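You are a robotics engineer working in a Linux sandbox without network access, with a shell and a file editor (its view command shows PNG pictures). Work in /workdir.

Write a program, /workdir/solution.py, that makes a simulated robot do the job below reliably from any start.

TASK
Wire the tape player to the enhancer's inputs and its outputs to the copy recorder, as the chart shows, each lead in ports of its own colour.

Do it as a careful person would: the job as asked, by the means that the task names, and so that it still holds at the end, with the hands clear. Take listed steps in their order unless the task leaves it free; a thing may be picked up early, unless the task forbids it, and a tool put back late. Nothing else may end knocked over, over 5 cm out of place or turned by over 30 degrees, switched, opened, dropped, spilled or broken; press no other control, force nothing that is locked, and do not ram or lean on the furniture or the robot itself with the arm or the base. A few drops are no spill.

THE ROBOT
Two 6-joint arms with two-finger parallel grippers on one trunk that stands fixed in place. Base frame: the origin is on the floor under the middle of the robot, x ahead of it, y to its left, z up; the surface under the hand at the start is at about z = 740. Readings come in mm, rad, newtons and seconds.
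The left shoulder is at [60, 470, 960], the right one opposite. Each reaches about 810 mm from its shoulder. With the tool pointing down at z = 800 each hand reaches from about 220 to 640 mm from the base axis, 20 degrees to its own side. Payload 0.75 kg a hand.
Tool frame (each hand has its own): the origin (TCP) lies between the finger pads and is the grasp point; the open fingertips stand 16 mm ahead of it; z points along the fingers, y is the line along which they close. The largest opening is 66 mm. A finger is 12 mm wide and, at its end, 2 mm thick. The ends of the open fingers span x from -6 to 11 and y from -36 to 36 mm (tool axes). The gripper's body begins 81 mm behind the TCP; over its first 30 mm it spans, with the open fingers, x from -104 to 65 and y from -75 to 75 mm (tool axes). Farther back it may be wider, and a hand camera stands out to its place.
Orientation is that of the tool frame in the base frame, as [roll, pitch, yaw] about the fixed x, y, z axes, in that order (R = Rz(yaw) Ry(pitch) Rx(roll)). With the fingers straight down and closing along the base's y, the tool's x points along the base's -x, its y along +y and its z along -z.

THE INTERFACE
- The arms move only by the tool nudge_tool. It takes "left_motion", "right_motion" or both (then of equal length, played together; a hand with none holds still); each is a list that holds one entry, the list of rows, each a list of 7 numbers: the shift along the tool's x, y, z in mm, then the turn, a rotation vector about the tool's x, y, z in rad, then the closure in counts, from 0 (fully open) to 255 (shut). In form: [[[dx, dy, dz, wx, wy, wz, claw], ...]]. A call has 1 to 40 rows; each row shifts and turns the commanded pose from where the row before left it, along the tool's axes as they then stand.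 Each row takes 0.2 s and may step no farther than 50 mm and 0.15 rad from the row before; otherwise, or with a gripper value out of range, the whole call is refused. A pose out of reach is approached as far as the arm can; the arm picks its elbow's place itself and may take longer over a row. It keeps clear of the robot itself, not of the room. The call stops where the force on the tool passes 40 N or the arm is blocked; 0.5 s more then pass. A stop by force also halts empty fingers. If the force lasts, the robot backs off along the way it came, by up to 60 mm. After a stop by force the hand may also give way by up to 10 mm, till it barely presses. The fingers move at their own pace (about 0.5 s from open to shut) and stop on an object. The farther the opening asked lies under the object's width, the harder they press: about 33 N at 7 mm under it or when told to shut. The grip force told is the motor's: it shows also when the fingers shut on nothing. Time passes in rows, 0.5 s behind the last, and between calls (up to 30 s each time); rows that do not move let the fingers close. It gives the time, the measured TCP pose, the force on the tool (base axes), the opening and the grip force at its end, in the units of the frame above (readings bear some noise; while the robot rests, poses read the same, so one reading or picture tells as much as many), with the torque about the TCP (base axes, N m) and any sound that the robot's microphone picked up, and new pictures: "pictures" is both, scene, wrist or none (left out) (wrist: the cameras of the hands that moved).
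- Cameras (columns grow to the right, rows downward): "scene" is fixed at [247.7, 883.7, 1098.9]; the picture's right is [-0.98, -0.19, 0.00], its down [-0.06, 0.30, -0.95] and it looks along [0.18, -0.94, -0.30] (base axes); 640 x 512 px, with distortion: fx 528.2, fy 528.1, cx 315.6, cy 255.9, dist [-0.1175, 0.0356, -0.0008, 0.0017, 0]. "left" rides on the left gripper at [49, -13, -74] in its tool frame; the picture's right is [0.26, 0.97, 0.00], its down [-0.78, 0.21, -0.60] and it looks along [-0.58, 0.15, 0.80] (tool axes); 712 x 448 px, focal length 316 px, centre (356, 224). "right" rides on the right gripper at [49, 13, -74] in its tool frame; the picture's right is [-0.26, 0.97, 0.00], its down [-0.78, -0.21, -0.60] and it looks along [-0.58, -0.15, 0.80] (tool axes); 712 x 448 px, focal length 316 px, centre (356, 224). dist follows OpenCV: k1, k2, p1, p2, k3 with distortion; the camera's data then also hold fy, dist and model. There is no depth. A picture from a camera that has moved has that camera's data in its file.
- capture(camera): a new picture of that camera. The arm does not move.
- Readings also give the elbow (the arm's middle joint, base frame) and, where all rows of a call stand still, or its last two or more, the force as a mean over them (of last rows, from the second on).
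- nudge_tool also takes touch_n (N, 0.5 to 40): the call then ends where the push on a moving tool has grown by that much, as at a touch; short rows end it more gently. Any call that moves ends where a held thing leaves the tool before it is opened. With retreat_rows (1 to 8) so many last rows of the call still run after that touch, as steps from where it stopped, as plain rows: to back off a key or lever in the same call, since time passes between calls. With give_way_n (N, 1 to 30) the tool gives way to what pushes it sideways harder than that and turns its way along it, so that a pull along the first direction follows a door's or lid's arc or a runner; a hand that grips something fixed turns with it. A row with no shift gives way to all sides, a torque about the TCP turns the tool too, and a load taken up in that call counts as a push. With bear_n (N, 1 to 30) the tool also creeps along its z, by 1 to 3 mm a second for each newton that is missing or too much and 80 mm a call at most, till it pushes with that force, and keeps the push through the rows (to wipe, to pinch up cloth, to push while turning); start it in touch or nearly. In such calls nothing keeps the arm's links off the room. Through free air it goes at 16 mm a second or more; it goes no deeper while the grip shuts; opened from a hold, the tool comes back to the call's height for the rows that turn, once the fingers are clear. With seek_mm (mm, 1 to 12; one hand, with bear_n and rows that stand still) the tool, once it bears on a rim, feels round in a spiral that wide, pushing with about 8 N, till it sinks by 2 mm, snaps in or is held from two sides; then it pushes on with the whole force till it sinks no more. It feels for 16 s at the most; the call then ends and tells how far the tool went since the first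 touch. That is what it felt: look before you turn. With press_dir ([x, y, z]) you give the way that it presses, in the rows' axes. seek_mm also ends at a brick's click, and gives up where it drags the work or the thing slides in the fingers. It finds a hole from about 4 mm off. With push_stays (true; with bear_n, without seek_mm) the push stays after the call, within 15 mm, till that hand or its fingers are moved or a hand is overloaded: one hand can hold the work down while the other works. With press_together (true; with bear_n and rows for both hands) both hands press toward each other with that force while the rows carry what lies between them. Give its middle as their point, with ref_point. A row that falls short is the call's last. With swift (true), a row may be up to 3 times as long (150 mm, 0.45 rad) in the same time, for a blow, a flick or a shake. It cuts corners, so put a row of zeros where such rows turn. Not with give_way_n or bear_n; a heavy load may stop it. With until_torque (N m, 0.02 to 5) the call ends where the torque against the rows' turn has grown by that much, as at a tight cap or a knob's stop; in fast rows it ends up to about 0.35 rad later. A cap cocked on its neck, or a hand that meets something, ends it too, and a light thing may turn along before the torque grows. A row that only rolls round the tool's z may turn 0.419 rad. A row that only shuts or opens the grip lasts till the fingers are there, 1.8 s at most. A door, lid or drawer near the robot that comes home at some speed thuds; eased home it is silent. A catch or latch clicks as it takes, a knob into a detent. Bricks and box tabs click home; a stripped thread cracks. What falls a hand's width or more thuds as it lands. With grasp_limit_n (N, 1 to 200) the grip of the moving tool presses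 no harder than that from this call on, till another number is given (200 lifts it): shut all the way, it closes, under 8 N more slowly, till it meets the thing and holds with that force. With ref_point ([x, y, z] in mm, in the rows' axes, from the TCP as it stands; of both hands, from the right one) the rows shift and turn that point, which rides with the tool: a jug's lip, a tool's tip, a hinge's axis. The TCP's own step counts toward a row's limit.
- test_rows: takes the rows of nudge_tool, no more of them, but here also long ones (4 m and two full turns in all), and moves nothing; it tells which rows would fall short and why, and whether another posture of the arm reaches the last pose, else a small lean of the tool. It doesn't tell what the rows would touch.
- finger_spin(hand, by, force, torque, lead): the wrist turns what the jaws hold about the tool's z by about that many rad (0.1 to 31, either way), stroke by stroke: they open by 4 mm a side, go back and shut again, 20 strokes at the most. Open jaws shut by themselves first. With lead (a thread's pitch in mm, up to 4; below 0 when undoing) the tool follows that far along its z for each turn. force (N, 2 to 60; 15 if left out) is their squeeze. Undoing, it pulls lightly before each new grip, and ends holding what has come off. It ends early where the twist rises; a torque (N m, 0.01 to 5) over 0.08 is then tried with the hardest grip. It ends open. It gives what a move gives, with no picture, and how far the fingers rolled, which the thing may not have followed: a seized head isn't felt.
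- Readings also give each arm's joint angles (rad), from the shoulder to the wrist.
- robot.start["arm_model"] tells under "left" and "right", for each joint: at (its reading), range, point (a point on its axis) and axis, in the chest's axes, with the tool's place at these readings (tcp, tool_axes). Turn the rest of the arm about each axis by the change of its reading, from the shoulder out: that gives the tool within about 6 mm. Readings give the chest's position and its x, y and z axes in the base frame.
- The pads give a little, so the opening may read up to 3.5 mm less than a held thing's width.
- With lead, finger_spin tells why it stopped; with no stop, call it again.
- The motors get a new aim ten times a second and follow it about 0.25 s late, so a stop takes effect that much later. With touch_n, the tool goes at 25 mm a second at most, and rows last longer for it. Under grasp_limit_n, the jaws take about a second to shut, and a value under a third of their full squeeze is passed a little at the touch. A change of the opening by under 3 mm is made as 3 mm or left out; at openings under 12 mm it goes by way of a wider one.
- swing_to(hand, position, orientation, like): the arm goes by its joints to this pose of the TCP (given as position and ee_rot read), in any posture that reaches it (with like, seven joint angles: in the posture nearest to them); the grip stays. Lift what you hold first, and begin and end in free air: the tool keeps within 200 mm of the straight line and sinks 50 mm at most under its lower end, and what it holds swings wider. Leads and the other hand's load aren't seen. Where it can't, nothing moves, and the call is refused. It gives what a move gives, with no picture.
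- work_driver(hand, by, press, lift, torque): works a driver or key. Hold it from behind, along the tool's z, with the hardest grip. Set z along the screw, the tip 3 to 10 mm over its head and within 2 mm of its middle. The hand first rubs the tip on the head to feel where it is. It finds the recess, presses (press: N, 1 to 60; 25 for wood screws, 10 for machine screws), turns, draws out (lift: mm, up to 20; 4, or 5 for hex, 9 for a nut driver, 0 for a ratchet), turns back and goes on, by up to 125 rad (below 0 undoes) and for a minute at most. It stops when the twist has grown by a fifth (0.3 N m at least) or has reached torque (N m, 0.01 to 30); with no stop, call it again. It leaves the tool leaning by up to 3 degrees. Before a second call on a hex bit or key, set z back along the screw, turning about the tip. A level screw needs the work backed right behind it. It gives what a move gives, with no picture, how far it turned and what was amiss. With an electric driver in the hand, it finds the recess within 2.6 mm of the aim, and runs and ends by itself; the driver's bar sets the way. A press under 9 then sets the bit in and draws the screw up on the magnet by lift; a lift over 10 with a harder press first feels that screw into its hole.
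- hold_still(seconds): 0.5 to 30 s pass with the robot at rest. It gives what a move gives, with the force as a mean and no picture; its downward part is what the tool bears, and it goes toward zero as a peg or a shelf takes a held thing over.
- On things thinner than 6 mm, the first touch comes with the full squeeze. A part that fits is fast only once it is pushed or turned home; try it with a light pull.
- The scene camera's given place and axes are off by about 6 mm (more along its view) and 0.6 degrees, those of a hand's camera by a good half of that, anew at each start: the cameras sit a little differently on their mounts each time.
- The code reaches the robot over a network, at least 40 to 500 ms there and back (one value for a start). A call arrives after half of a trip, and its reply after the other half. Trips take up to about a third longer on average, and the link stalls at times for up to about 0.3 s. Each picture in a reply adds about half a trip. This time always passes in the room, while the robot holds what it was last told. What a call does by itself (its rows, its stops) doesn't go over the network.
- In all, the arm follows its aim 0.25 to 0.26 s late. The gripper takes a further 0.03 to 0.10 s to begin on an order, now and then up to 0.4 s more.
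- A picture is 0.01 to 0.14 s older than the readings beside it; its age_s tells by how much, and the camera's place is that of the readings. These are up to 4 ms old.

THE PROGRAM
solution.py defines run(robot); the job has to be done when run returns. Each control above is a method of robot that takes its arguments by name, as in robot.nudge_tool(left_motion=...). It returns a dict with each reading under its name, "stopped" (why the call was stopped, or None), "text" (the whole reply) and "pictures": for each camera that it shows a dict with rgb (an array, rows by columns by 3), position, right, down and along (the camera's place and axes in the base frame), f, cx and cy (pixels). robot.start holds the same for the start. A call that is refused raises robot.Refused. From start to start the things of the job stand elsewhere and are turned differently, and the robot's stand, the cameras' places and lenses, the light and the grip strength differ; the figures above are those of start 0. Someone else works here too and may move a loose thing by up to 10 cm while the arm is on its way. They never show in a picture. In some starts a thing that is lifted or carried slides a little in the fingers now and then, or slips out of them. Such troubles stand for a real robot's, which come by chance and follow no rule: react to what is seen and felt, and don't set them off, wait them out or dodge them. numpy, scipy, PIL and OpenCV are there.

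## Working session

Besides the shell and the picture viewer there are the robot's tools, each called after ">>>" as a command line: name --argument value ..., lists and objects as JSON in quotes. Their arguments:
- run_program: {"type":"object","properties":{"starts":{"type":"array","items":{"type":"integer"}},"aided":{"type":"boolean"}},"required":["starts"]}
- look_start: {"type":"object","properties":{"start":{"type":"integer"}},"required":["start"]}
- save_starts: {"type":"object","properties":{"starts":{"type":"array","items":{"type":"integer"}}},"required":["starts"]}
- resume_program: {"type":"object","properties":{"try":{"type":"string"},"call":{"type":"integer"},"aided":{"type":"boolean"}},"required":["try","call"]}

Start 0 reads:
t: 0.0
left_position: [362.8, 207.3, 1025.3]
left_ee_rot: [3.128, -0.016, 3.138]
left_contact_force: [-0.1, 0.2, 0.0]
left_moment: [0.0, 0.02, -0.02]
left_grip_width: 66.1
left_grasp_force: 0.1
left_joint angles: [0.716, 0.159, 0.0, 1.485, 0.0, 1.52, 0.71]
left_elbow: [140.2, 399.8, 1247.0]
right_position: [339.5, -93.5, 1004.7]
right_ee_rot: [-3.124, -0.014, -3.135]
right_contact_force: [-0.4, -1.3, -1.0]
right_moment: [0.0, -0.03, -0.02]
right_grip_width: 66.1
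right_grasp_force: 0.1
right_joint angles: [0.932, 0.408, 0.0, 1.187, 0.002, 1.569, 0.923]
right_elbow: [164.0, -331.0, 1212.1]
chest position: [-0.0, 0.2, 960.2]
chest axes: [[1.0, 0.0, 0.0], [0.0, 1.0, 0.0], [0.0, 0.0, 1.0]]
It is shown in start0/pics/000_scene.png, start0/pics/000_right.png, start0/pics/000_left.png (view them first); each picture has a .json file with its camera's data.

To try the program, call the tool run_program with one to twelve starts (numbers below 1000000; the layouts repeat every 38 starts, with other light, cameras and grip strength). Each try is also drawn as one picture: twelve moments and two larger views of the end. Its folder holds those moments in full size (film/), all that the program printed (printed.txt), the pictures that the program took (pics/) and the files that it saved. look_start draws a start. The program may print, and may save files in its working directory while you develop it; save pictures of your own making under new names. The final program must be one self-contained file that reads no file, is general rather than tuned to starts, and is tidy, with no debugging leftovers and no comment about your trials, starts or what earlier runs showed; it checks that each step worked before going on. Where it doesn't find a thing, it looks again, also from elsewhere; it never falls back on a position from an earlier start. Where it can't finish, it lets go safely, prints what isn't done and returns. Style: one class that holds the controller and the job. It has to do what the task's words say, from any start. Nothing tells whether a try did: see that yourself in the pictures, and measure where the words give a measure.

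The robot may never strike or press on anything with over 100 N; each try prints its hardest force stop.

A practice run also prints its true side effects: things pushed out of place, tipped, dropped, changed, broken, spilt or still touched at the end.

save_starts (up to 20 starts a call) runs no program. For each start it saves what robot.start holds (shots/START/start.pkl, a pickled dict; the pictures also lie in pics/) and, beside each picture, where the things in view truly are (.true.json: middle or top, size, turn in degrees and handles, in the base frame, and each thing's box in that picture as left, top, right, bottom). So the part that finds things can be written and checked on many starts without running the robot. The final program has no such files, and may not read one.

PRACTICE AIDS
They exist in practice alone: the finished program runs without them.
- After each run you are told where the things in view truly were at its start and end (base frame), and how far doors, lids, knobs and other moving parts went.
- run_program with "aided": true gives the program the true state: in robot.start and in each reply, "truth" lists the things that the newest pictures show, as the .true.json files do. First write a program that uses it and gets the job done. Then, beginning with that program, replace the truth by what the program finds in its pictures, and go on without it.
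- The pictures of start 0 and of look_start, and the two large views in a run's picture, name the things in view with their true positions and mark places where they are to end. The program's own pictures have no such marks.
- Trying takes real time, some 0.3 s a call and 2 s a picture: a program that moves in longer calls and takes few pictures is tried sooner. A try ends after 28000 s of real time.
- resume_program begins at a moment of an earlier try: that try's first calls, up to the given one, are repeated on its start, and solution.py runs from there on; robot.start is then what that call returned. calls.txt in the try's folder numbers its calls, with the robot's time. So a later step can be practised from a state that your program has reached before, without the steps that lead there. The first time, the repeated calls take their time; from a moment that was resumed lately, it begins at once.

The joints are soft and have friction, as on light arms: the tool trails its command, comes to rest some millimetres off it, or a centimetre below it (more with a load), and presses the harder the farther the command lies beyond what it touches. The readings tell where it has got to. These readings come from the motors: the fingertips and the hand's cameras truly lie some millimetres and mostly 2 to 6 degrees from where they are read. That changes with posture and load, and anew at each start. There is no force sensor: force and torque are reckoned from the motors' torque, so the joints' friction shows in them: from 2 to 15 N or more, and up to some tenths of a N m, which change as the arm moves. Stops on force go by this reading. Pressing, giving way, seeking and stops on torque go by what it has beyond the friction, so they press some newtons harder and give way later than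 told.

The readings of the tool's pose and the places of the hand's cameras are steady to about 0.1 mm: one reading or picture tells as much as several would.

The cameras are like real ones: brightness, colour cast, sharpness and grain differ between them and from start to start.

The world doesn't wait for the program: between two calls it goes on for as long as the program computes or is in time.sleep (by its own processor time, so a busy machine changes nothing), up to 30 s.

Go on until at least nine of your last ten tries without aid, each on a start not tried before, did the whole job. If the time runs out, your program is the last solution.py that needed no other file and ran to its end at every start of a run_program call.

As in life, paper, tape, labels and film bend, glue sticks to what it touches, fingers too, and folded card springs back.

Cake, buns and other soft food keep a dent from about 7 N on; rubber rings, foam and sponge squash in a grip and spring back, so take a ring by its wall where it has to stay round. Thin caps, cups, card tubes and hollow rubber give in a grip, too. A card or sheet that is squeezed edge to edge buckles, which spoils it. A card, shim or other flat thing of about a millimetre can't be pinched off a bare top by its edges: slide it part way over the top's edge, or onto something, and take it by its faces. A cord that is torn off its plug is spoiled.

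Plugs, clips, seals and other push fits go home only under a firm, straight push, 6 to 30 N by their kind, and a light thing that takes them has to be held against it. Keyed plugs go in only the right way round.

```bash
cd /workdir; ls -laR . | head -50; nproc; free -g; python3 -c "import cv2, numpy, scipy; print(cv2.__version__, numpy.__version__, scipy.__version__)"; python3 --version; pip list 2>/dev/null
```

```text
.:
total 16
drwxr-xr-x  4 agent agent 4096 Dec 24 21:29 .
drwxr-xr-x 22 root  root  4096 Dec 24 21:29 ..
drwxr-xr-x  2 agent agent 4096 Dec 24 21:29 pics
drwxr-xr-x  3 agent agent 4096 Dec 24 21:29 start0

./pics:
total 8
drwxr-xr-x 2 agent agent 4096 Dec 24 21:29 .
drwxr-xr-x 4 agent agent 4096 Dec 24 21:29 ..

./start0:
total 12
drwxr-xr-x 3 agent agent 4096 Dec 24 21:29 .
drwxr-xr-x 4 agent agent 4096 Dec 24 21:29 ..
drwxr-xr-x 2 agent agent 4096 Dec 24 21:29 pics

./start0/pics:
total 1336
drwxr-xr-x 2 agent agent   4096 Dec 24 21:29 .
drwxr-xr-x 3 agent agent   4096 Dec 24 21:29 ..
-rw-r--r-- 1 agent agent    195 Jan  1  1970 000_left.json
-rw-r--r-- 1 agent agent 425180 Jan  1  1970 000_left.png
-rw-r--r-- 1 agent agent    196 Jan  1  1970 000_right.json
-rw-r--r-- 1 agent agent 460074 Jan  1  1970 000_right.png
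-rw-r--r-- 1 agent agent    274 Jan  1  1970 000_scene.json
-rw-r--r-- 1 agent agent 454984 Jan  1  1970 000_scene.png
2
               total        used        free      shared  buff/cache   available
Mem:               3           0           3           0           0           3
Swap:              0           0           0
4.12.0 2.3.5 1.16.1
Python 3.13.15
```

View /workdir/start0/pics/000_scene.png

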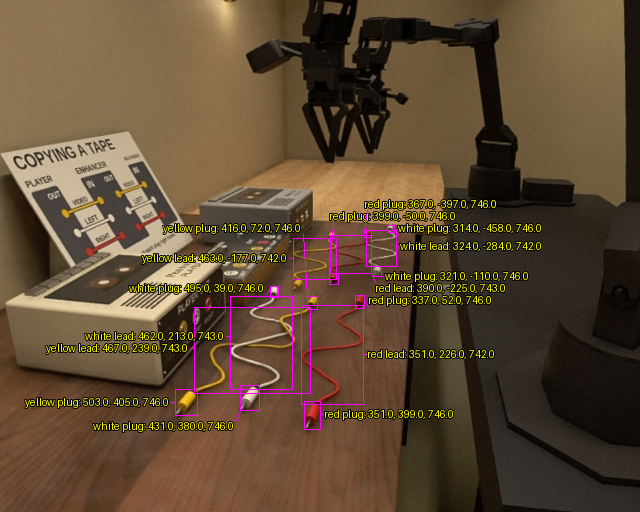

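View /workdir/start0/pics/000_right.png

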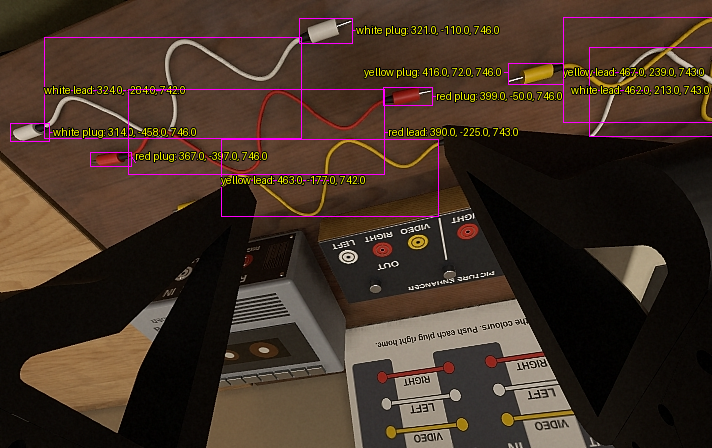

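View /workdir/start0/pics/000_left.png

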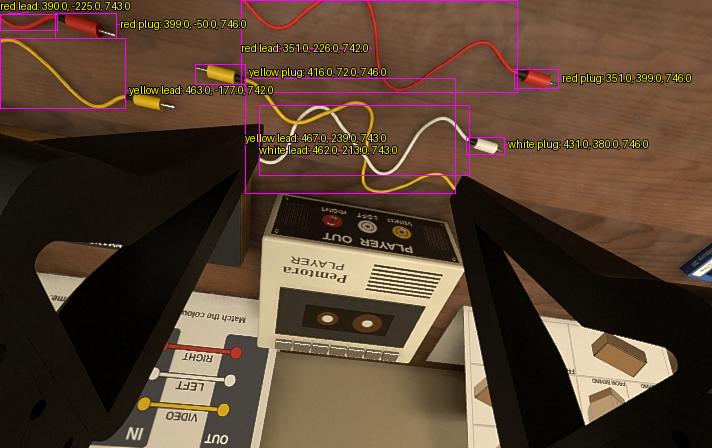

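>>> save_starts --starts '[0,1,2,3,4,5,6,7,8,9,10,11,12,13,14,15,16,17,18,19]'

```text
shots/0: start.pkl, pics/000_scene.true.json, pics/000_right.true.json, pics/000_left.true.json
shots/1: start.pkl, pics/000_scene.true.json, pics/000_right.true.json, pics/000_left.true.json
shots/2: start.pkl, pics/000_scene.true.json, pics/000_right.true.json, pics/000_left.true.json
shots/3: start.pkl, pics/000_scene.true.json, pics/000_right.true.json, pics/000_left.true.json
shots/4: start.pkl, pics/000_scene.true.json, pics/000_right.true.json, pics/000_left.true.json
shots/5: start.pkl, pics/000_scene.true.json, pics/000_right.true.json, pics/000_left.true.json
shots/6: start.pkl, pics/000_scene.true.json, pics/000_right.true.json, pics/000_left.true.json
shots/7: start.pkl, pics/000_scene.true.json, pics/000_right.true.json, pics/000_left.true.json
shots/8: start.pkl, pics/000_scene.true.json, pics/000_right.true.json, pics/000_left.true.json
shots/9: start.pkl, pics/000_scene.true.json, pics/000_right.true.json, pics/000_left.true.json
shots/10: start.pkl, pics/000_scene.true.json, pics/000_right.true.json, pics/000_left.true.json
shots/11: start.pkl, pics/000_scene.true.json, pics/000_right.true.json, pics/000_left.true.json
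shots/12: start.pkl, pics/000_scene.true.json, pics/000_right.true.json, pics/000_left.true.json
shots/13: start.pkl, pics/000_scene.true.json, pics/000_right.true.json, pics/000_left.true.json
shots/14: start.pkl, pics/000_scene.true.json, pics/000_right.true.json, pics/000_left.true.json
shots/15: start.pkl, pics/000_scene.true.json, pics/000_right.true.json, pics/000_left.true.json
shots/16: start.pkl, pics/000_scene.true.json, pics/000_right.true.json, pics/000_left.true.json
shots/17: start.pkl, pics/000_scene.true.json, pics/000_right.true.json, pics/000_left.true.json
shots/18: start.pkl, pics/000_scene.true.json, pics/000_right.true.json, pics/000_left.true.json
shots/19: start.pkl, pics/000_scene.true.json, pics/000_right.true.json, pics/000_left.true.json
```

```bash
cd /workdir; cat start0/pics/*.json; ls -R shots | head -30
```

```text
{"position": [315.7, 194.5, 1100.0], "right": [-0.252, 0.9676, 0.0174], "down": [0.7853, 0.1939, 0.5878], "along": [0.5654, 0.1618, -0.8087], "f": 315.6, "cx": 356.0, "cy": 224.0, "age_s": 0.031}{"position": [291.9, -78.3, 1080.0], "right": [0.249, 0.9683, -0.0208], "down": [0.7843, -0.189, 0.5908], "along": [0.5681, -0.1634, -0.8065], "f": 315.6, "cx": 356.0, "cy": 224.0, "age_s": 0.027}{"position": [247.7, 883.7, 1098.9], "right": [-0.9826, -0.1857, 0.0], "down": [-0.0564, 0.2986, -0.9527], "along": [0.177, -0.9361, -0.3039], "f": 528.2, "cx": 315.6, "cy": 255.9, "fy": 528.1, "dist": [-0.1175, 0.0356, -0.0008, 0.0017, 0], "model": "radial", "age_s": 0.08}shots:
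0
1
10
11
12
13
14
15
16
17
18
19
2
3
4
5
6
7
8
9

shots/0:
pics
start.pkl

shots/0/pics:
000_left.json
000_left.png
000_left.true.json
```

>>> save_starts --starts '[20,21,22,23,24,25,26,27,28,29,30,31,32,33,34,35,36,37]'

```text
shots/20: start.pkl, pics/000_scene.true.json, pics/000_right.true.json, pics/000_left.true.json
shots/21: start.pkl, pics/000_scene.true.json, pics/000_right.true.json, pics/000_left.true.json
shots/22: start.pkl, pics/000_scene.true.json, pics/000_right.true.json, pics/000_left.true.json
shots/23: start.pkl, pics/000_scene.true.json, pics/000_right.true.json, pics/000_left.true.json
shots/24: start.pkl, pics/000_scene.true.json, pics/000_right.true.json, pics/000_left.true.json
shots/25: start.pkl, pics/000_scene.true.json, pics/000_right.true.json, pics/000_left.true.json
shots/26: start.pkl, pics/000_scene.true.json, pics/000_right.true.json, pics/000_left.true.json
shots/27: start.pkl, pics/000_scene.true.json, pics/000_right.true.json, pics/000_left.true.json
shots/28: start.pkl, pics/000_scene.true.json, pics/000_right.true.json, pics/000_left.true.json
shots/29: start.pkl, pics/000_scene.true.json, pics/000_right.true.json, pics/000_left.true.json
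shots/30: start.pkl, pics/000_scene.true.json, pics/000_right.true.json, pics/000_left.true.json
shots/31: start.pkl, pics/000_scene.true.json, pics/000_right.true.json, pics/000_left.true.json
shots/32: start.pkl, pics/000_scene.true.json, pics/000_right.true.json, pics/000_left.true.json
shots/33: start.pkl, pics/000_scene.true.json, pics/000_right.true.json, pics/000_left.true.json
shots/34: start.pkl, pics/000_scene.true.json, pics/000_right.true.json, pics/000_left.true.json
shots/35: start.pkl, pics/000_scene.true.json, pics/000_right.true.json, pics/000_left.true.json
shots/36: start.pkl, pics/000_scene.true.json, pics/000_right.true.json, pics/000_left.true.json
shots/37: start.pkl, pics/000_scene.true.json, pics/000_right.true.json, pics/000_left.true.json
```

```bash
cd /workdir; cat shots/0/pics/000_scene.true.json; echo; python3 -c "
import pickle,pprint
d=pickle.load(open('shots/0/start.pkl','rb'))
for k,v in d.items():
    if k=='pictures':
        for c,p in v.items():
            print(c,{kk:(vv.shape if hasattr(vv,'shape') else vv) for kk,vv in p.items()})
    else:
        print(k, v)
"
```

```text
{"time_s": 0.0, "things": [{"name": "red lead", "centre": [351.0, 226.0, 742.0], "corners": [[338.0, 75.0, 746.0], [338.0, 75.0, 746.0], [350.0, 376.0, 746.0], [350.0, 376.0, 746.0]], "top_z": 746.0, "box": [301, 305, 363, 404]}, {"name": "red plug", "centre": [351.0, 399.0, 746.0], "size": [13.0, 13.0, 50.0], "yaw": 165.0, "tilt": 90, "foot_top_z": [740.0, 753.0], "box": [304, 401, 320, 429]}, {"name": "red plug", "centre": [337.0, 52.0, 746.0], "size": [13.0, 13.0, 50.0], "yaw": 166.0, "tilt": 90, "foot_top_z": [740.0, 753.0], "box": [355, 295, 364, 308]}, {"name": "yellow lead", "centre": [467.0, 239.0, 743.0], "corners": [[417.0, 95.0, 746.0], [417.0, 95.0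, 746.0], [502.0, 382.0, 746.0], [502.0, 382.0, 746.0]], "top_z": 746.0, "box": [194, 307, 310, 393]}, {"name": "yellow plug", "centre": [503.0, 405.0, 746.0], "size": [13.0, 13.0, 50.0], "yaw": 169.0, "tilt": 90, "foot_top_z": [740.0, 753.0], "box": [175, 389, 197, 415]}, {"name": "yellow plug", "centre": [416.0, 72.0, 746.0], "size": [13.0, 13.0, 50.0], "yaw": 177.0, "tilt": 90, "foot_top_z": [739.0, 754.0], "box": [307, 296, 317, 309]}, {"name": "white lead", "centre": [462.0, 213.0, 743.0], "corners": [[429.0, 357.0, 746.0], [490.0, 62.0, 746.0], [490.0, 62.0, 746.0], [429.0, 357.0, 746.0]], "top_z": 747.0, "box": [230, 296, 292, 389]}, {"name": "white plug", "centre": [431.0, 380.0, 746.0], "size": [13.0, 13.0, 50.0], "yaw": -1.0, "tilt": 90, "foot_top_z": [740.0, 753.0], "box": [240, 385, 259, 410]}, {"name": "white plug", "centre": [495.0, 39.0, 746.0], "size": [13.0, 13.0, 50.0], "yaw": -177.0, "tilt": 90, "foot_top_z": [740.0, 753.0], "box": [270, 286, 278, 297]}, {"name": "white lead", "centre": [324.0, -284.0, 742.0], "corners": [[320.0, -133.0, 746.0], [315.0, -435.0, 746.0], [315.0, -435.0, 746.0], [320.0, -133.0, 746.0]], "top_z": 746.0, "box": [366, 230, 396, 266]}, {"name": "white plug", "centre": [321.0, -110.0, 746.0], "size": [13.0, 13.0, 50.0], "yaw": 11.0, "tilt": 90, "foot_top_z": [740.0, 753.0], "box": [373, 266, 381, 276]}, {"name": "white plug", "centre": [314.0, -458.0, 746.0], "size": [13.0, 13.0, 50.0], "yaw": 11.0, "tilt": 90, "foot_top_z": [740.0, 753.0], "box": [387, 225, 394, 232]}, {"name": "red lead", "centre": [390.0, -225.0, 743.0], "corners": [[397.0, -73.0, 746.0], [370.0, -374.0, 746.0], [370.0, -374.0, 746.0], [397.0, -73.0, 746.0]], "top_z": 746.0, "box": [330, 235, 371, 273]}, {"name": "red plug", "centre": [399.0, -50.0, 746.0],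 "size": [13.0, 13.0, 50.0], "yaw": 7.0, "tilt": 90, "foot_top_z": [740.0, 753.0], "box": [329, 273, 338, 284]}, {"name": "red plug", "centre": [367.0, -397.0, 746.0], "size": [13.0, 13.0, 50.0], "yaw": -7.0, "tilt": 90, "foot_top_z": [739.0, 754.0], "box": [364, 230, 371, 237]}, {"name": "yellow lead", "centre": [463.0, -177.0, 742.0], "corners": [[461.0, -26.0, 746.0], [454.0, -328.0, 746.0], [454.0, -328.0, 746.0], [461.0, -26.0, 746.0]], "top_z": 746.0, "box": [293, 238, 336, 279]}]}
stopped None
text t: 0.0
left_position: [362.8, 207.3, 1025.3]
left_ee_rot: [3.128, -0.016, 3.138]
left_contact_force: [-0.1, 0.2, 0.0]
left_moment: [0.0, 0.02, -0.02]
left_grip_width: 66.1
left_grasp_force: 0.1
left_joint angles: [0.716, 0.159, 0.0, 1.485, 0.0, 1.52, 0.71]
left_elbow: [140.2, 399.8, 1247.0]
right_position: [339.5, -93.5, 1004.7]
right_ee_rot: [-3.124, -0.014, -3.135]
right_contact_force: [-0.4, -1.3, -1.0]
right_moment: [0.0, -0.03, -0.02]
right_grip_width: 66.1
right_grasp_force: 0.1
right_joint angles: [0.932, 0.408, 0.0, 1.187, 0.002, 1.569, 0.923]
right_elbow: [164.0, -331.0, 1212.1]
chest position: [-0.0, 0.2, 960.2]
chest axes: [[1.0, 0.0, 0.0], [0.0, 1.0, 0.0], [0.0, 0.0, 1.0]]
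t 0.0
left_position [362.8, 207.3, 1025.3]
left_ee_rot [3.128, -0.016, 3.138]
left_contact_force [-0.1, 0.2, 0.0]
left_moment [0.0, 0.02, -0.02]
left_grip_width 66.1
left_grasp_force 0.1
left_joint angles [0.716, 0.159, 0.0, 1.485, 0.0, 1.52, 0.71]
left_elbow [140.2, 399.8, 1247.0]
right_position [339.5, -93.5, 1004.7]
right_ee_rot [-3.124, -0.014, -3.135]
right_contact_force [-0.4, -1.3, -1.0]
right_moment [0.0, -0.03, -0.02]
right_grip_width 66.1
right_grasp_force 0.1
right_joint angles [0.932, 0.408, 0.0, 1.187, 0.002, 1.569, 0.923]
right_elbow [164.0, -331.0, 1212.1]
chest position [-0.0, 0.2, 960.2]
chest axes [[1.0, 0.0, 0.0], [0.0, 1.0, 0.0], [0.0, 0.0, 1.0]]
scene {'position': (3,), 'right': (3,), 'down': (3,), 'along': (3,), 'f': 528.2, 'cx': 315.6, 'cy': 255.9, 'fy': 528.1, 'dist': (5,), 'model': 'radial', 'age_s': 0.08, 'rgb': (512, 640, 3)}
right {'position': (3,), 'right': (3,), 'down': (3,), 'along': (3,), 'f': 315.6, 'cx': 356.0, 'cy': 224.0, 'age_s': 0.027, 'rgb': (448, 712, 3)}
left {'position': (3,), 'right': (3,), 'down': (3,), 'along': (3,), 'f': 315.6, 'cx': 356.0, 'cy': 224.0, 'age_s': 0.031, 'rgb': (448, 712, 3)}
arm_model {'left': {'at': [0.71471, 0.1583, 0.0, 1.4858, -0.00017, 1.52001, 0.7107], 'range': [[-3.05433, 3.05433], [-1.81514, 1.22173], [0.0, 0.0], [0.03491, 3.10669], [-3.05433, 3.05433], [-1.8326, 2.19911], [-3.05433, 3.05433]], 'point': [[60.0, 470.0, -48.0], [60.0, 470.0, 0.0], [60.0, 470.0, 0.0], [140.1, 400.5, 286.9], [290.8, 269.7, 272.2], [366.1, 204.4, 264.9], [364.3, 205.9, 160.2]], 'axis': [[0.0, 0.0, -1.0], [0.6554, 0.7553, 0.0], [0.0, 0.0, 0.0], [0.6554, 0.7553, 0.0], [-0.7532, 0.6537, 0.0732], [0.6554, 0.7553, 0.0001], [0.0169, -0.0148, 0.9997]], 'slides': [False, False, False, False, False, False, False], 'tcp': [362.8, 207.3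, 65.2], 'tool_axes': [[-0.9999, 0.0031, 0.0162], [0.0034, 0.9999, 0.0148], [-0.0161, 0.0148, -0.9998]]}, 'right': {'at': [0.93183, 0.40788, 0.0, 1.1877, 0.00105, 1.5687, 0.92345], 'range': [[-3.05433, 3.05433], [-1.81514, 1.22173], [0.0, 0.0], [0.03491, 3.10669], [-3.05433, 3.05433], [-1.8326, 2.19911], [-3.05433, 3.05433]], 'point': [[60.0, -470.0, -48.1], [60.0, -470.0, 0.0], [60.0, -470.0, 0.0], [163.6, -330.6, 251.8], [282.8, -170.1, 246.8], [342.4, -89.8, 244.3], [340.9, -91.7, 139.6]], 'axis': [[0.0, 0.0, 1.0], [-0.8027, 0.5963, 0.0], [0.0, 0.0, 0.0], [-0.8027, 0.5963, 0.0], [0.5961, 0.8025, -0.0247], [-0.8027, 0.5963, 0.001], [-0.0143, -0.0176, -0.9997]], 'slides': [False, False, False, False, False, False, False], 'tcp': [339.6, -93.4, 44.7], 'tool_axes': [[-0.9999, -0.0074, 0.0136], [-0.0077, 0.9998, -0.0175], [-0.0135, -0.0176, -0.9998]]}}
```

```bash
cd /workdir; mkdir -p v; cat > mont.py <<'E'
import cv2,sys,numpy as np
def mont(files,out,cols=3,scale=1.0,labels=None):
    ims=[]
    for i,f in enumerate(files):
        im=cv2.imread(f) if isinstance(f,str) else f
        im=cv2.resize(im,None,fx=scale,fy=scale,interpolation=cv2.INTER_AREA if scale<1 else cv2.INTER_CUBIC) if scale!=1 else im.copy()
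        if labels is not None: cv2.putText(im,str(labels[i]),(5,18),0,0.6,(0,255,0),2)
        ims.append(im)
    h=max(i.shape[0] for i in ims);w=max(i.shape[1] for i in ims)
    rows=(len(ims)+cols-1)//cols
    M=np.zeros((rows*h,cols*w,3),np.uint8)
    for k,i in enumerate(ims):
        M[(k//cols)*h:(k//cols)*h+i.shape[0],(k%cols)*w:(k%cols)*w+i.shape[1]]=i
    cv2.imwrite(out,M)
E
python3 -c "
from mont import *
for j in range(4):
    s=list(range(j*9,min(j*9+9,38)))
    mont([f'shots/{i}/pics/000_scene.png' for i in s],f'v/sc{j}.png',3,1,s)
"
```

```text
(no output)
```

View /workdir/v/sc0.png

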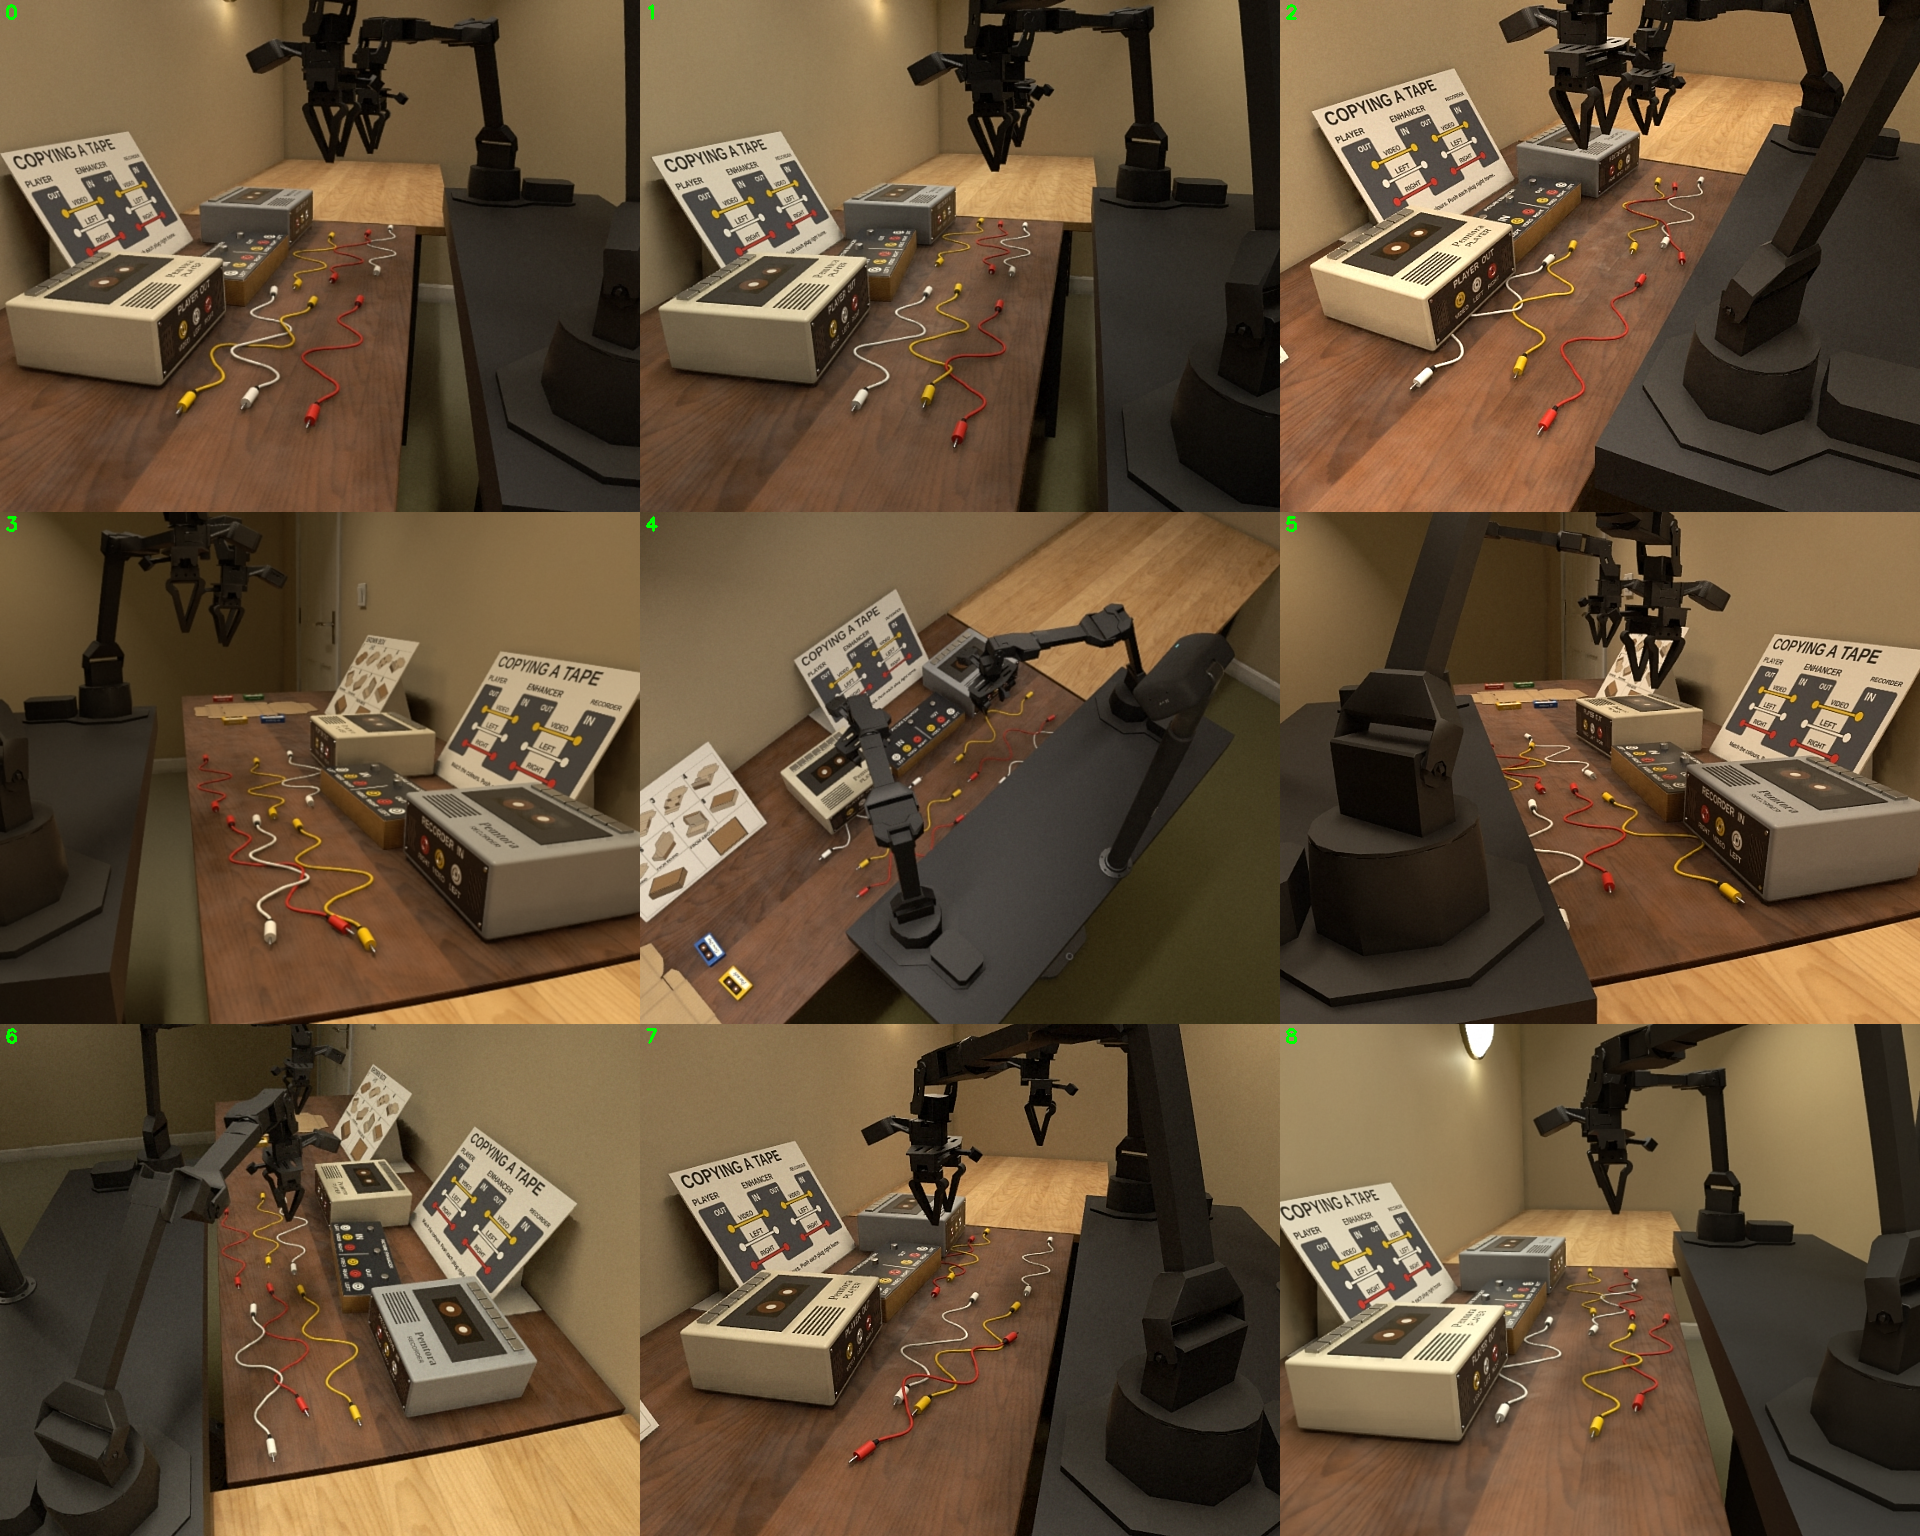

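```bash
cd /workdir; python3 -c "
import json,pickle,collections
names=collections.Counter()
for s in range(38):
    th={}
    for c in ['scene','left','right']:
        for t in json.load(open(f'shots/{s}/pics/000_{c}.true.json'))['things']:
            th[(t['name'],tuple(t['centre']))]=t
            names[t['name']]+=1
    d=pickle.load(open(f'shots/{s}/start.pkl','rb'))
    print(s,d['left_position'],d['right_position'],d['chest position'], d['pictures']['left']['f'],d['pictures']['right']['f'],'dist' in d['pictures']['left'])
    print('   ',' '.join('%s(%d,%d,%d;%d)'%(k[0][0],*k[1],t['yaw']) for k,t in sorted(th.items(),key=lambda kv:-kv[0][1][1]) if 'plug' in k[0]))
print(names)
"
```

```text
0 [362.8, 207.3, 1025.3] [339.5, -93.5, 1004.7] [-0.0, 0.2, 960.2] 315.6 315.6 False
    y(503,405,746;169) r(351,399,746;165) w(431,380,746;-1) y(416,72,746;177) r(337,52,746;166) w(495,39,746;-177) r(399,-50,746;7) w(321,-110,746;11) r(367,-397,746;-7) w(314,-458,746;11)
1 [325.1, 140.2, 1017.6] [326.5, -134.3, 1017.3] [-0.1, -0.0, 960.0] 315.6 315.6 False
    r(324,377,746;169) w(459,343,746;161) y(379,315,747;-171) r(334,29,746;134) w(472,-5,746;173) y(421,-30,746;176) w(335,-138,746;13) r(376,-142,746;18) w(346,-486,746;14) r(412,-489,746;18)
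2 [297.4, 342.2, 1055.3] [349.3, -35.1, 965.1] [0.1, 0.0, 960.0] 315.6 315.6 False
    w(464,528,746;158) r(276,523,746;168) y(357,451,746;-167) w(459,180,746;172) r(282,175,746;169) y(443,114,746;178) r(239,74,746;27) w(286,29,746;15) r(351,-256,746;21) w(303,-319,746;15)
3 [332.7, 119.0, 1038.2] [262.6, -121.8, 1075.6] [0.1, 0.1, 959.9] 315.6 315.6 False
    r(294,337,746;167) w(497,326,746;154) y(409,278,746;161) r(293,-11,746;168) w(467,-21,746;169) y(389,-69,746;166) r(314,-87,746;19) w(357,-93,746;168) w(324,-437,746;169) r(404,-440,746;36)
4 [396.0, 288.6, 1048.9] [282.4, -56.8, 1040.9] [0.0, -0.1, 960.1] 315.6 315.6 False
    r(256,484,746;161) w(416,478,746;159) y(316,427,746;159) r(217,138,746;162) w(398,131,746;169) y(282,80,746;164) r(284,6,746;13) y(362,-16,746;14) r(250,-336,746;-11) w(203,-396,746;11)
5 [468.3, 356.3, 988.0] [398.9, -118.0, 965.8] [0.0, -0.1, 960.0] 315.6 315.6 False
    w(302,443,746;172) y(296,351,746;152) w(369,101,746;-178) r(260,45,746;175) r(319,33,746;6) w(232,-32,746;9) y(363,-33,746;21) r(275,-313,746;2) y(404,-378,746;16) w(204,-379,746;8)
6 [427.9, 342.7, 1058.2] [350.3, -1.4, 964.5] [-0.1, -0.2, 959.8] 315.6 315.6 False
    y(339,479,746;161) w(400,439,746;158) r(226,410,746;170) y(320,132,746;166) w(377,92,746;168) r(243,62,746;171) r(313,29,746;26) w(271,-36,746;-6) r(333,-302,747;9) w(272,-376,746;7)
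7 [389.3, 151.0, 966.5] [269.8, -103.6, 1057.6] [0.1, -0.0, 960.0] 315.6 315.6 False
    r(392,445,746;144) y(354,338,746;77) w(389,324,746;145) r(269,119,747;-156) y(281,-2,746;157) w(366,-23,746;167) r(447,-25,746;12) w(269,-82,746;9) r(457,-378,747;-134) w(257,-430,746;10)
8 [324.3, 140.6, 1006.8] [372.6, -187.9, 1017.8] [-0.1, 0.1, 959.8] 315.6 315.6 False
    y(338,331,746;156) w(465,310,746;109) r(285,267,746;157) w(369,2,746;-1) y(296,-14,746;-6) w(461,-38,746;172) r(227,-76,746;158) r(296,-91,747;-1) w(290,-339,746;-14) r(315,-437,746;20)
9 [324.9, 139.4, 1041.6] [356.9, -216.7, 1048.0] [-0.0, 0.1, 960.0] 315.6 315.6 False
    w(506,298,746;144) y(395,273,746;100) r(321,194,746;162) w(455,-44,746;165) r(397,-57,746;20) y(515,-58,746;-156) w(326,-143,746;20) r(292,-152,746;164) r(395,-389,747;-32) w(361,-489,746;21)
10 [342.5, 85.2, 1032.6] [347.4, -232.3, 1078.4] [-0.1, -0.0, 959.9] 315.6 315.6 False
    y(360,305,746;161) r(241,287,746;170) w(407,248,747;-179) y(371,-32,746;-177) r(261,-61,746;172) w(422,-110,746;173) r(364,-139,746;11) w(307,-144,746;-2) w(229,-483,746;-1) r(338,-486,746;8)
11 [438.6, 307.6, 1026.0] [285.6, -39.4, 1049.3] [0.0, -0.1, 960.0] 315.6 315.6 False
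    y(408,472,746;157) r(306,450,746;162) w(480,421,746;152) y(364,127,746;162) r(274,103,746;163) w(418,79,746;161) w(321,41,746;16) r(370,18,746;16) w(347,-306,746;16) r(393,-329,746;16)
12 [270.0, 104.5, 1059.4] [328.5, -129.1, 1035.3] [0.1, 0.1, 959.9] 315.6 315.6 False
    y(403,354,746;167) w(524,349,746;161) r(321,332,746;163) y(422,6,746;172) w(517,1,746;171) r(295,-15,746;164) w(379,-46,746;1) r(418,-121,746;14) w(314,-387,746;1) r(428,-469,746;14)
13 [274.5, 92.8, 1055.0] [371.0, -189.3, 1002.4] [-0.1, 0.1, 960.2] 315.6 315.6 False
    w(336,353,746;160) r(261,324,746;166) y(300,292,746;138) w(354,6,746;175) r(259,-24,746;168) y(309,-56,746;171) r(245,-111,746;17) y(354,-140,746;11) r(281,-451,747;-15) w(253,-526,746;16)
14 [266.5, 114.4, 1078.7] [320.0, -150.9, 1030.2] [0.1, -0.0, 960.0] 315.6 315.6 False
    r(354,365,746;158) w(491,286,746;152) y(392,214,746;147) r(318,21,747;-95) w(431,-57,746;162) y(291,-119,746;153) r(391,-139,746;45) w(350,-148,746;8) r(509,-466,746;35) w(330,-495,746;9)
15 [384.2, 162.7, 967.1] [324.4, -140.7, 1053.7] [0.1, 0.1, 960.1] 315.6 315.6 False
    y(342,312,746;-171) w(390,281,747;176) r(255,262,746;166) y(455,-16,746;32) w(331,-62,746;163) r(250,-86,746;168) r(368,-151,746;38) w(308,-173,746;8) w(312,-514,746;16) r(366,-519,746;21)
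16 [400.3, 117.5, 965.9] [304.8, -178.9, 1066.4] [0.1, -0.1, 959.9] 315.6 315.6 False
    y(396,328,746;154) w(448,246,747;173) r(284,242,746;157) y(348,-16,746;172) w(384,-92,746;160) r(227,-101,746;159) r(333,-111,746;17) w(273,-115,746;6) r(363,-458,746;17) w(243,-462,746;7)
17 [275.3, 88.1, 1057.0] [305.9, -177.1, 1096.6] [-0.1, 0.1, 959.9] 315.6 315.6 False
    y(361,313,746;147) r(241,240,746;160) w(402,225,746;170) y(278,-8,746;155) r(355,-92,746;9) r(222,-105,746;165) w(292,-116,746;7) w(456,-118,746;-180) r(320,-438,746;8) w(262,-462,746;7)
18 [343.2, 238.9, 1054.2] [266.8, -111.9, 1078.3] [0.1, 0.0, 959.9] 315.6 315.6 False
    r(338,431,746;175) w(499,421,746;148) y(332,349,746;160) r(319,83,747;-167) w(415,83,746;157) r(258,11,746;10) y(347,1,746;171) w(287,-129,746;14) r(241,-336,746;9) w(302,-476,746;15)
19 [341.4, 93.2, 1022.2] [299.5, -187.6, 1079.7] [0.0, 0.0, 960.2] 315.6 315.6 False
    r(377,295,746;156) y(287,295,746;178) w(457,278,746;168) r(289,-34,746;179) y(376,-41,746;177) w(496,-68,746;178) r(377,-135,746;23) w(344,-176,746;2) r(398,-473,746;-8) w(325,-521,746;2)
20 [324.5, 141.5, 1033.5] [324.5, -138.2, 1048.1] [0.1, -0.0, 960.0] 315.6 315.6 False
    r(312,378,746;177) w(455,316,746;161) y(431,201,746;-163) r(375,36,746;179) w(449,-31,746;174) r(310,-41,746;8) w(371,-77,746;171) y(523,-138,746;-175) r(294,-387,746;166) w(345,-421,746;8)
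21 [305.9, 179.3, 1093.4] [348.6, -44.5, 965.5] [0.2, -0.0, 960.0] 315.6 315.6 False
    w(380,438,746;162) r(307,401,746;154) y(343,385,746;5) w(406,91,746;177) r(228,62,746;155) y(350,37,746;170) r(318,-30,746;14) w(276,-79,746;2) r(323,-378,747;-2) w(287,-428,746;10)
22 [273.2, 95.4, 1081.3] [356.3, -218.0, 1065.3] [-0.0, -0.1, 960.2] 315.6 315.6 False
    r(423,386,746;152) w(464,329,746;170) y(381,266,746;164) r(335,46,746;166) w(513,-15,746;180) y(296,-67,746;159) r(421,-77,746;11) w(343,-82,746;9) r(414,-425,746;11) w(328,-429,746;10)
23 [341.8, 89.7, 1040.3] [412.6, -284.5, 1015.2] [-0.0, -0.1, 959.9] 315.6 315.6 False
    r(236,314,746;174) y(292,226,747;-176) w(345,182,746;170) r(203,-31,747;-163) y(235,-114,746;161) w(393,-163,746;180) r(289,-177,747;-77) w(222,-215,746;16) r(307,-520,746;20) w(244,-563,746;17)
24 [456.2, 331.4, 988.9] [346.0, -62.7, 986.7] [-0.0, 0.0, 960.0] 315.6 315.6 False
    r(209,479,746;175) w(354,392,746;156) y(312,370,746;151) r(256,134,746;171) w(319,46,746;166) y(210,37,746;156) r(325,-40,746;6) w(229,-50,746;14) y(362,-76,746;173) w(244,-398,746;15)
25 [310.6, 170.2, 1082.0] [339.1, -96.1, 1013.4] [0.0, 0.1, 960.0] 315.6 315.6 False
    y(426,389,746;177) r(304,386,746;165) w(486,319,747;-171) y(431,52,746;175) r(292,39,746;166) w(463,-22,746;167) w(301,-36,746;35) r(382,-102,746;16) w(346,-381,746;10) r(417,-448,746;19)
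26 [309.0, 172.8, 1053.0] [342.7, -82.0, 990.9] [-0.1, 0.1, 959.9] 315.6 315.6 False
    w(402,382,746;166) y(360,361,746;1) r(286,340,746;162) w(402,35,746;27) y(363,14,746;173) r(262,-7,746;164) r(368,-97,746;8) w(235,-102,746;12) r(342,-444,746;8) w(240,-450,746;13)
27 [354.7, 221.6, 1073.0] [345.7, -61.7, 965.2] [-0.0, -0.1, 960.0] 315.6 315.6 False
    w(348,448,746;171) r(218,442,746;170) y(263,389,747;178) w(400,104,746;-180) r(245,95,746;173) y(367,-50,746;19) w(255,-68,746;1) r(314,-76,746;1) w(193,-410,746;2) r(248,-418,746;1)
28 [331.8, 120.3, 1009.0] [334.5, -111.5, 1019.6] [0.1, -0.1, 960.0] 315.6 315.6 False
    w(545,387,746;157) y(392,371,746;168) r(320,370,746;172) w(508,41,746;165) r(352,24,746;174) y(412,24,746;173) w(283,-163,746;18) r(418,-168,746;9) w(322,-509,746;19) r(398,-515,746;9)
29 [316.6, 157.2, 1029.7] [263.4, -119.0, 1086.0] [-0.1, -0.1, 959.9] 315.6 315.6 False
    w(575,390,746;124) r(302,330,746;165) y(365,272,746;171) w(507,49,746;157) r(288,-17,746;166) w(492,-21,746;71) y(403,-74,746;176) r(366,-78,746;1) w(364,-345,747;-112) r(364,-424,746;-1)
30 [322.2, 145.8, 1055.0] [275.8, -86.0, 1048.1] [-0.1, -0.0, 960.2] 315.6 315.6 False
    y(304,344,746;138) w(426,285,746;99) r(279,275,746;158) y(294,-3,746;166) w(472,-60,746;180) r(226,-69,746;159) r(352,-80,746;28) w(261,-120,746;15) r(441,-416,746;27) w(284,-467,746;16)
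31 [347.3, 63.4, 1005.9] [418.6, -302.9, 1055.8] [0.0, -0.1, 960.2] 315.6 315.6 False
    w(392,270,746;170) y(350,231,746;153) r(238,145,746;-177) w(444,-74,746;180) w(374,-99,746;-13) y(267,-104,746;167) r(363,-177,746;10) y(453,-190,746;6) r(235,-202,746;167) r(345,-524,746;9)
32 [279.0, 78.8, 1070.5] [328.7, -128.2, 1034.3] [0.0, -0.2, 960.0] 315.6 315.6 False
    r(327,317,746;160) y(386,298,746;159) w(451,283,746;159) r(286,-28,746;162) r(392,-48,746;11) y(353,-49,746;164) w(431,-64,746;168) w(295,-169,746;14) r(381,-396,746;10) w(309,-517,746;15)
33 [323.7, 142.9, 1040.3] [319.5, -151.6, 1064.9] [0.0, 0.1, 959.9] 315.6 315.6 False
    w(413,384,746;168) y(518,325,746;153) r(323,320,746;163) w(453,38,746;178) y(412,-6,746;155) r(300,-28,746;165) r(403,-82,746;12) w(351,-90,746;3) r(398,-430,746;172) w(304,-435,746;4)
34 [325.3, 139.2, 1053.8] [325.9, -136.5, 1026.9] [0.1, 0.1, 960.0] 315.6 315.6 False
    r(290,407,746;155) w(370,361,746;162) y(340,335,746;163) r(246,67,747;-80) w(387,13,746;174) w(310,-15,746;-8) y(255,-23,746;153) r(319,-87,746;-1) w(248,-358,747;-26) r(235,-425,746;-2)
35 [383.7, 250.9, 1048.1] [277.9, -76.8, 1051.9] [0.1, -0.1, 960.1] 315.6 315.6 False
    r(270,424,746;163) y(320,395,746;177) w(375,376,746;171) r(248,77,746;165) y(361,54,746;-179) w(311,33,746;158) w(247,-28,746;15) r(330,-75,746;14) w(268,-376,746;16) r(339,-423,746;13)
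36 [347.4, 232.4, 1063.0] [336.3, -105.3, 1007.1] [-0.0, 0.0, 959.9] 315.6 315.6 False
    r(319,419,746;170) y(387,409,746;152) w(427,342,747;-101) r(340,72,746;172) y(383,58,746;171) w(430,-20,746;171) r(364,-57,746;20) w(304,-97,746;14) r(408,-402,746;19) w(323,-445,746;15)
37 [331.0, 122.8, 1012.3] [361.4, -208.5, 1001.8] [0.1, -0.0, 959.9] 315.6 315.6 False
    r(316,347,746;173) w(374,319,746;169) y(295,255,746;167) r(343,0,746;174) w(423,-26,746;179) r(422,-150,746;9) w(353,-161,746;0) y(507,-177,746;8) r(401,-498,746;9) w(282,-502,746;1)
Counter({'red plug': 450, 'white plug': 447, 'yellow plug': 243, 'red lead': 228, 'yellow lead': 228, 'white lead': 228})
```

>>> look_start --start 9

```text
t: 0.0
left_position: [324.9, 139.4, 1041.6]
left_ee_rot: [3.124, -0.014, 3.138]
left_contact_force: [0.1, 0.3, 0.0]
left_moment: [0.05, 0.0, -0.02]
left_grip_width: 66.0
left_grasp_force: 0.1
left_joint angles: [0.895, 0.236, 0.0, 1.325, 0.0, 1.604, 0.892]
left_elbow: [139.9, 369.9, 1238.0]
right_position: [356.9, -216.7, 1048.0]
right_ee_rot: [-3.129, -0.016, -3.138]
right_contact_force: [-0.3, 1.3, 0.4]
right_moment: [0.03, 0.02, -0.01]
right_grip_width: 66.0
right_grasp_force: 0.2
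right_joint angles: [0.705, 0.119, 0.0, 1.464, 0.002, 1.581, 0.7]
right_elbow: [132.0, -408.9, 1250.9]
chest position: [-0.0, 0.1, 960.0]
chest axes: [[1.0, 0.0, 0.0], [0.0, 1.0, 0.0], [0.0, 0.0, 1.0]]
pictures: runs/003_start9/pics/000_scene.png, runs/003_start9/pics/000_right.png, runs/003_start9/pics/000_left.png
```

```bash
cd /workdir; python3 -c "
from mont import *
s=[1,2,4,7,9,29]
mont([f'shots/{i}/pics/000_{c}.png' for i in s for c in ['right','left']],f'v/a.png',2,1,[i for i in s for c in 'ab'])
"
```

```text
(no output)
```

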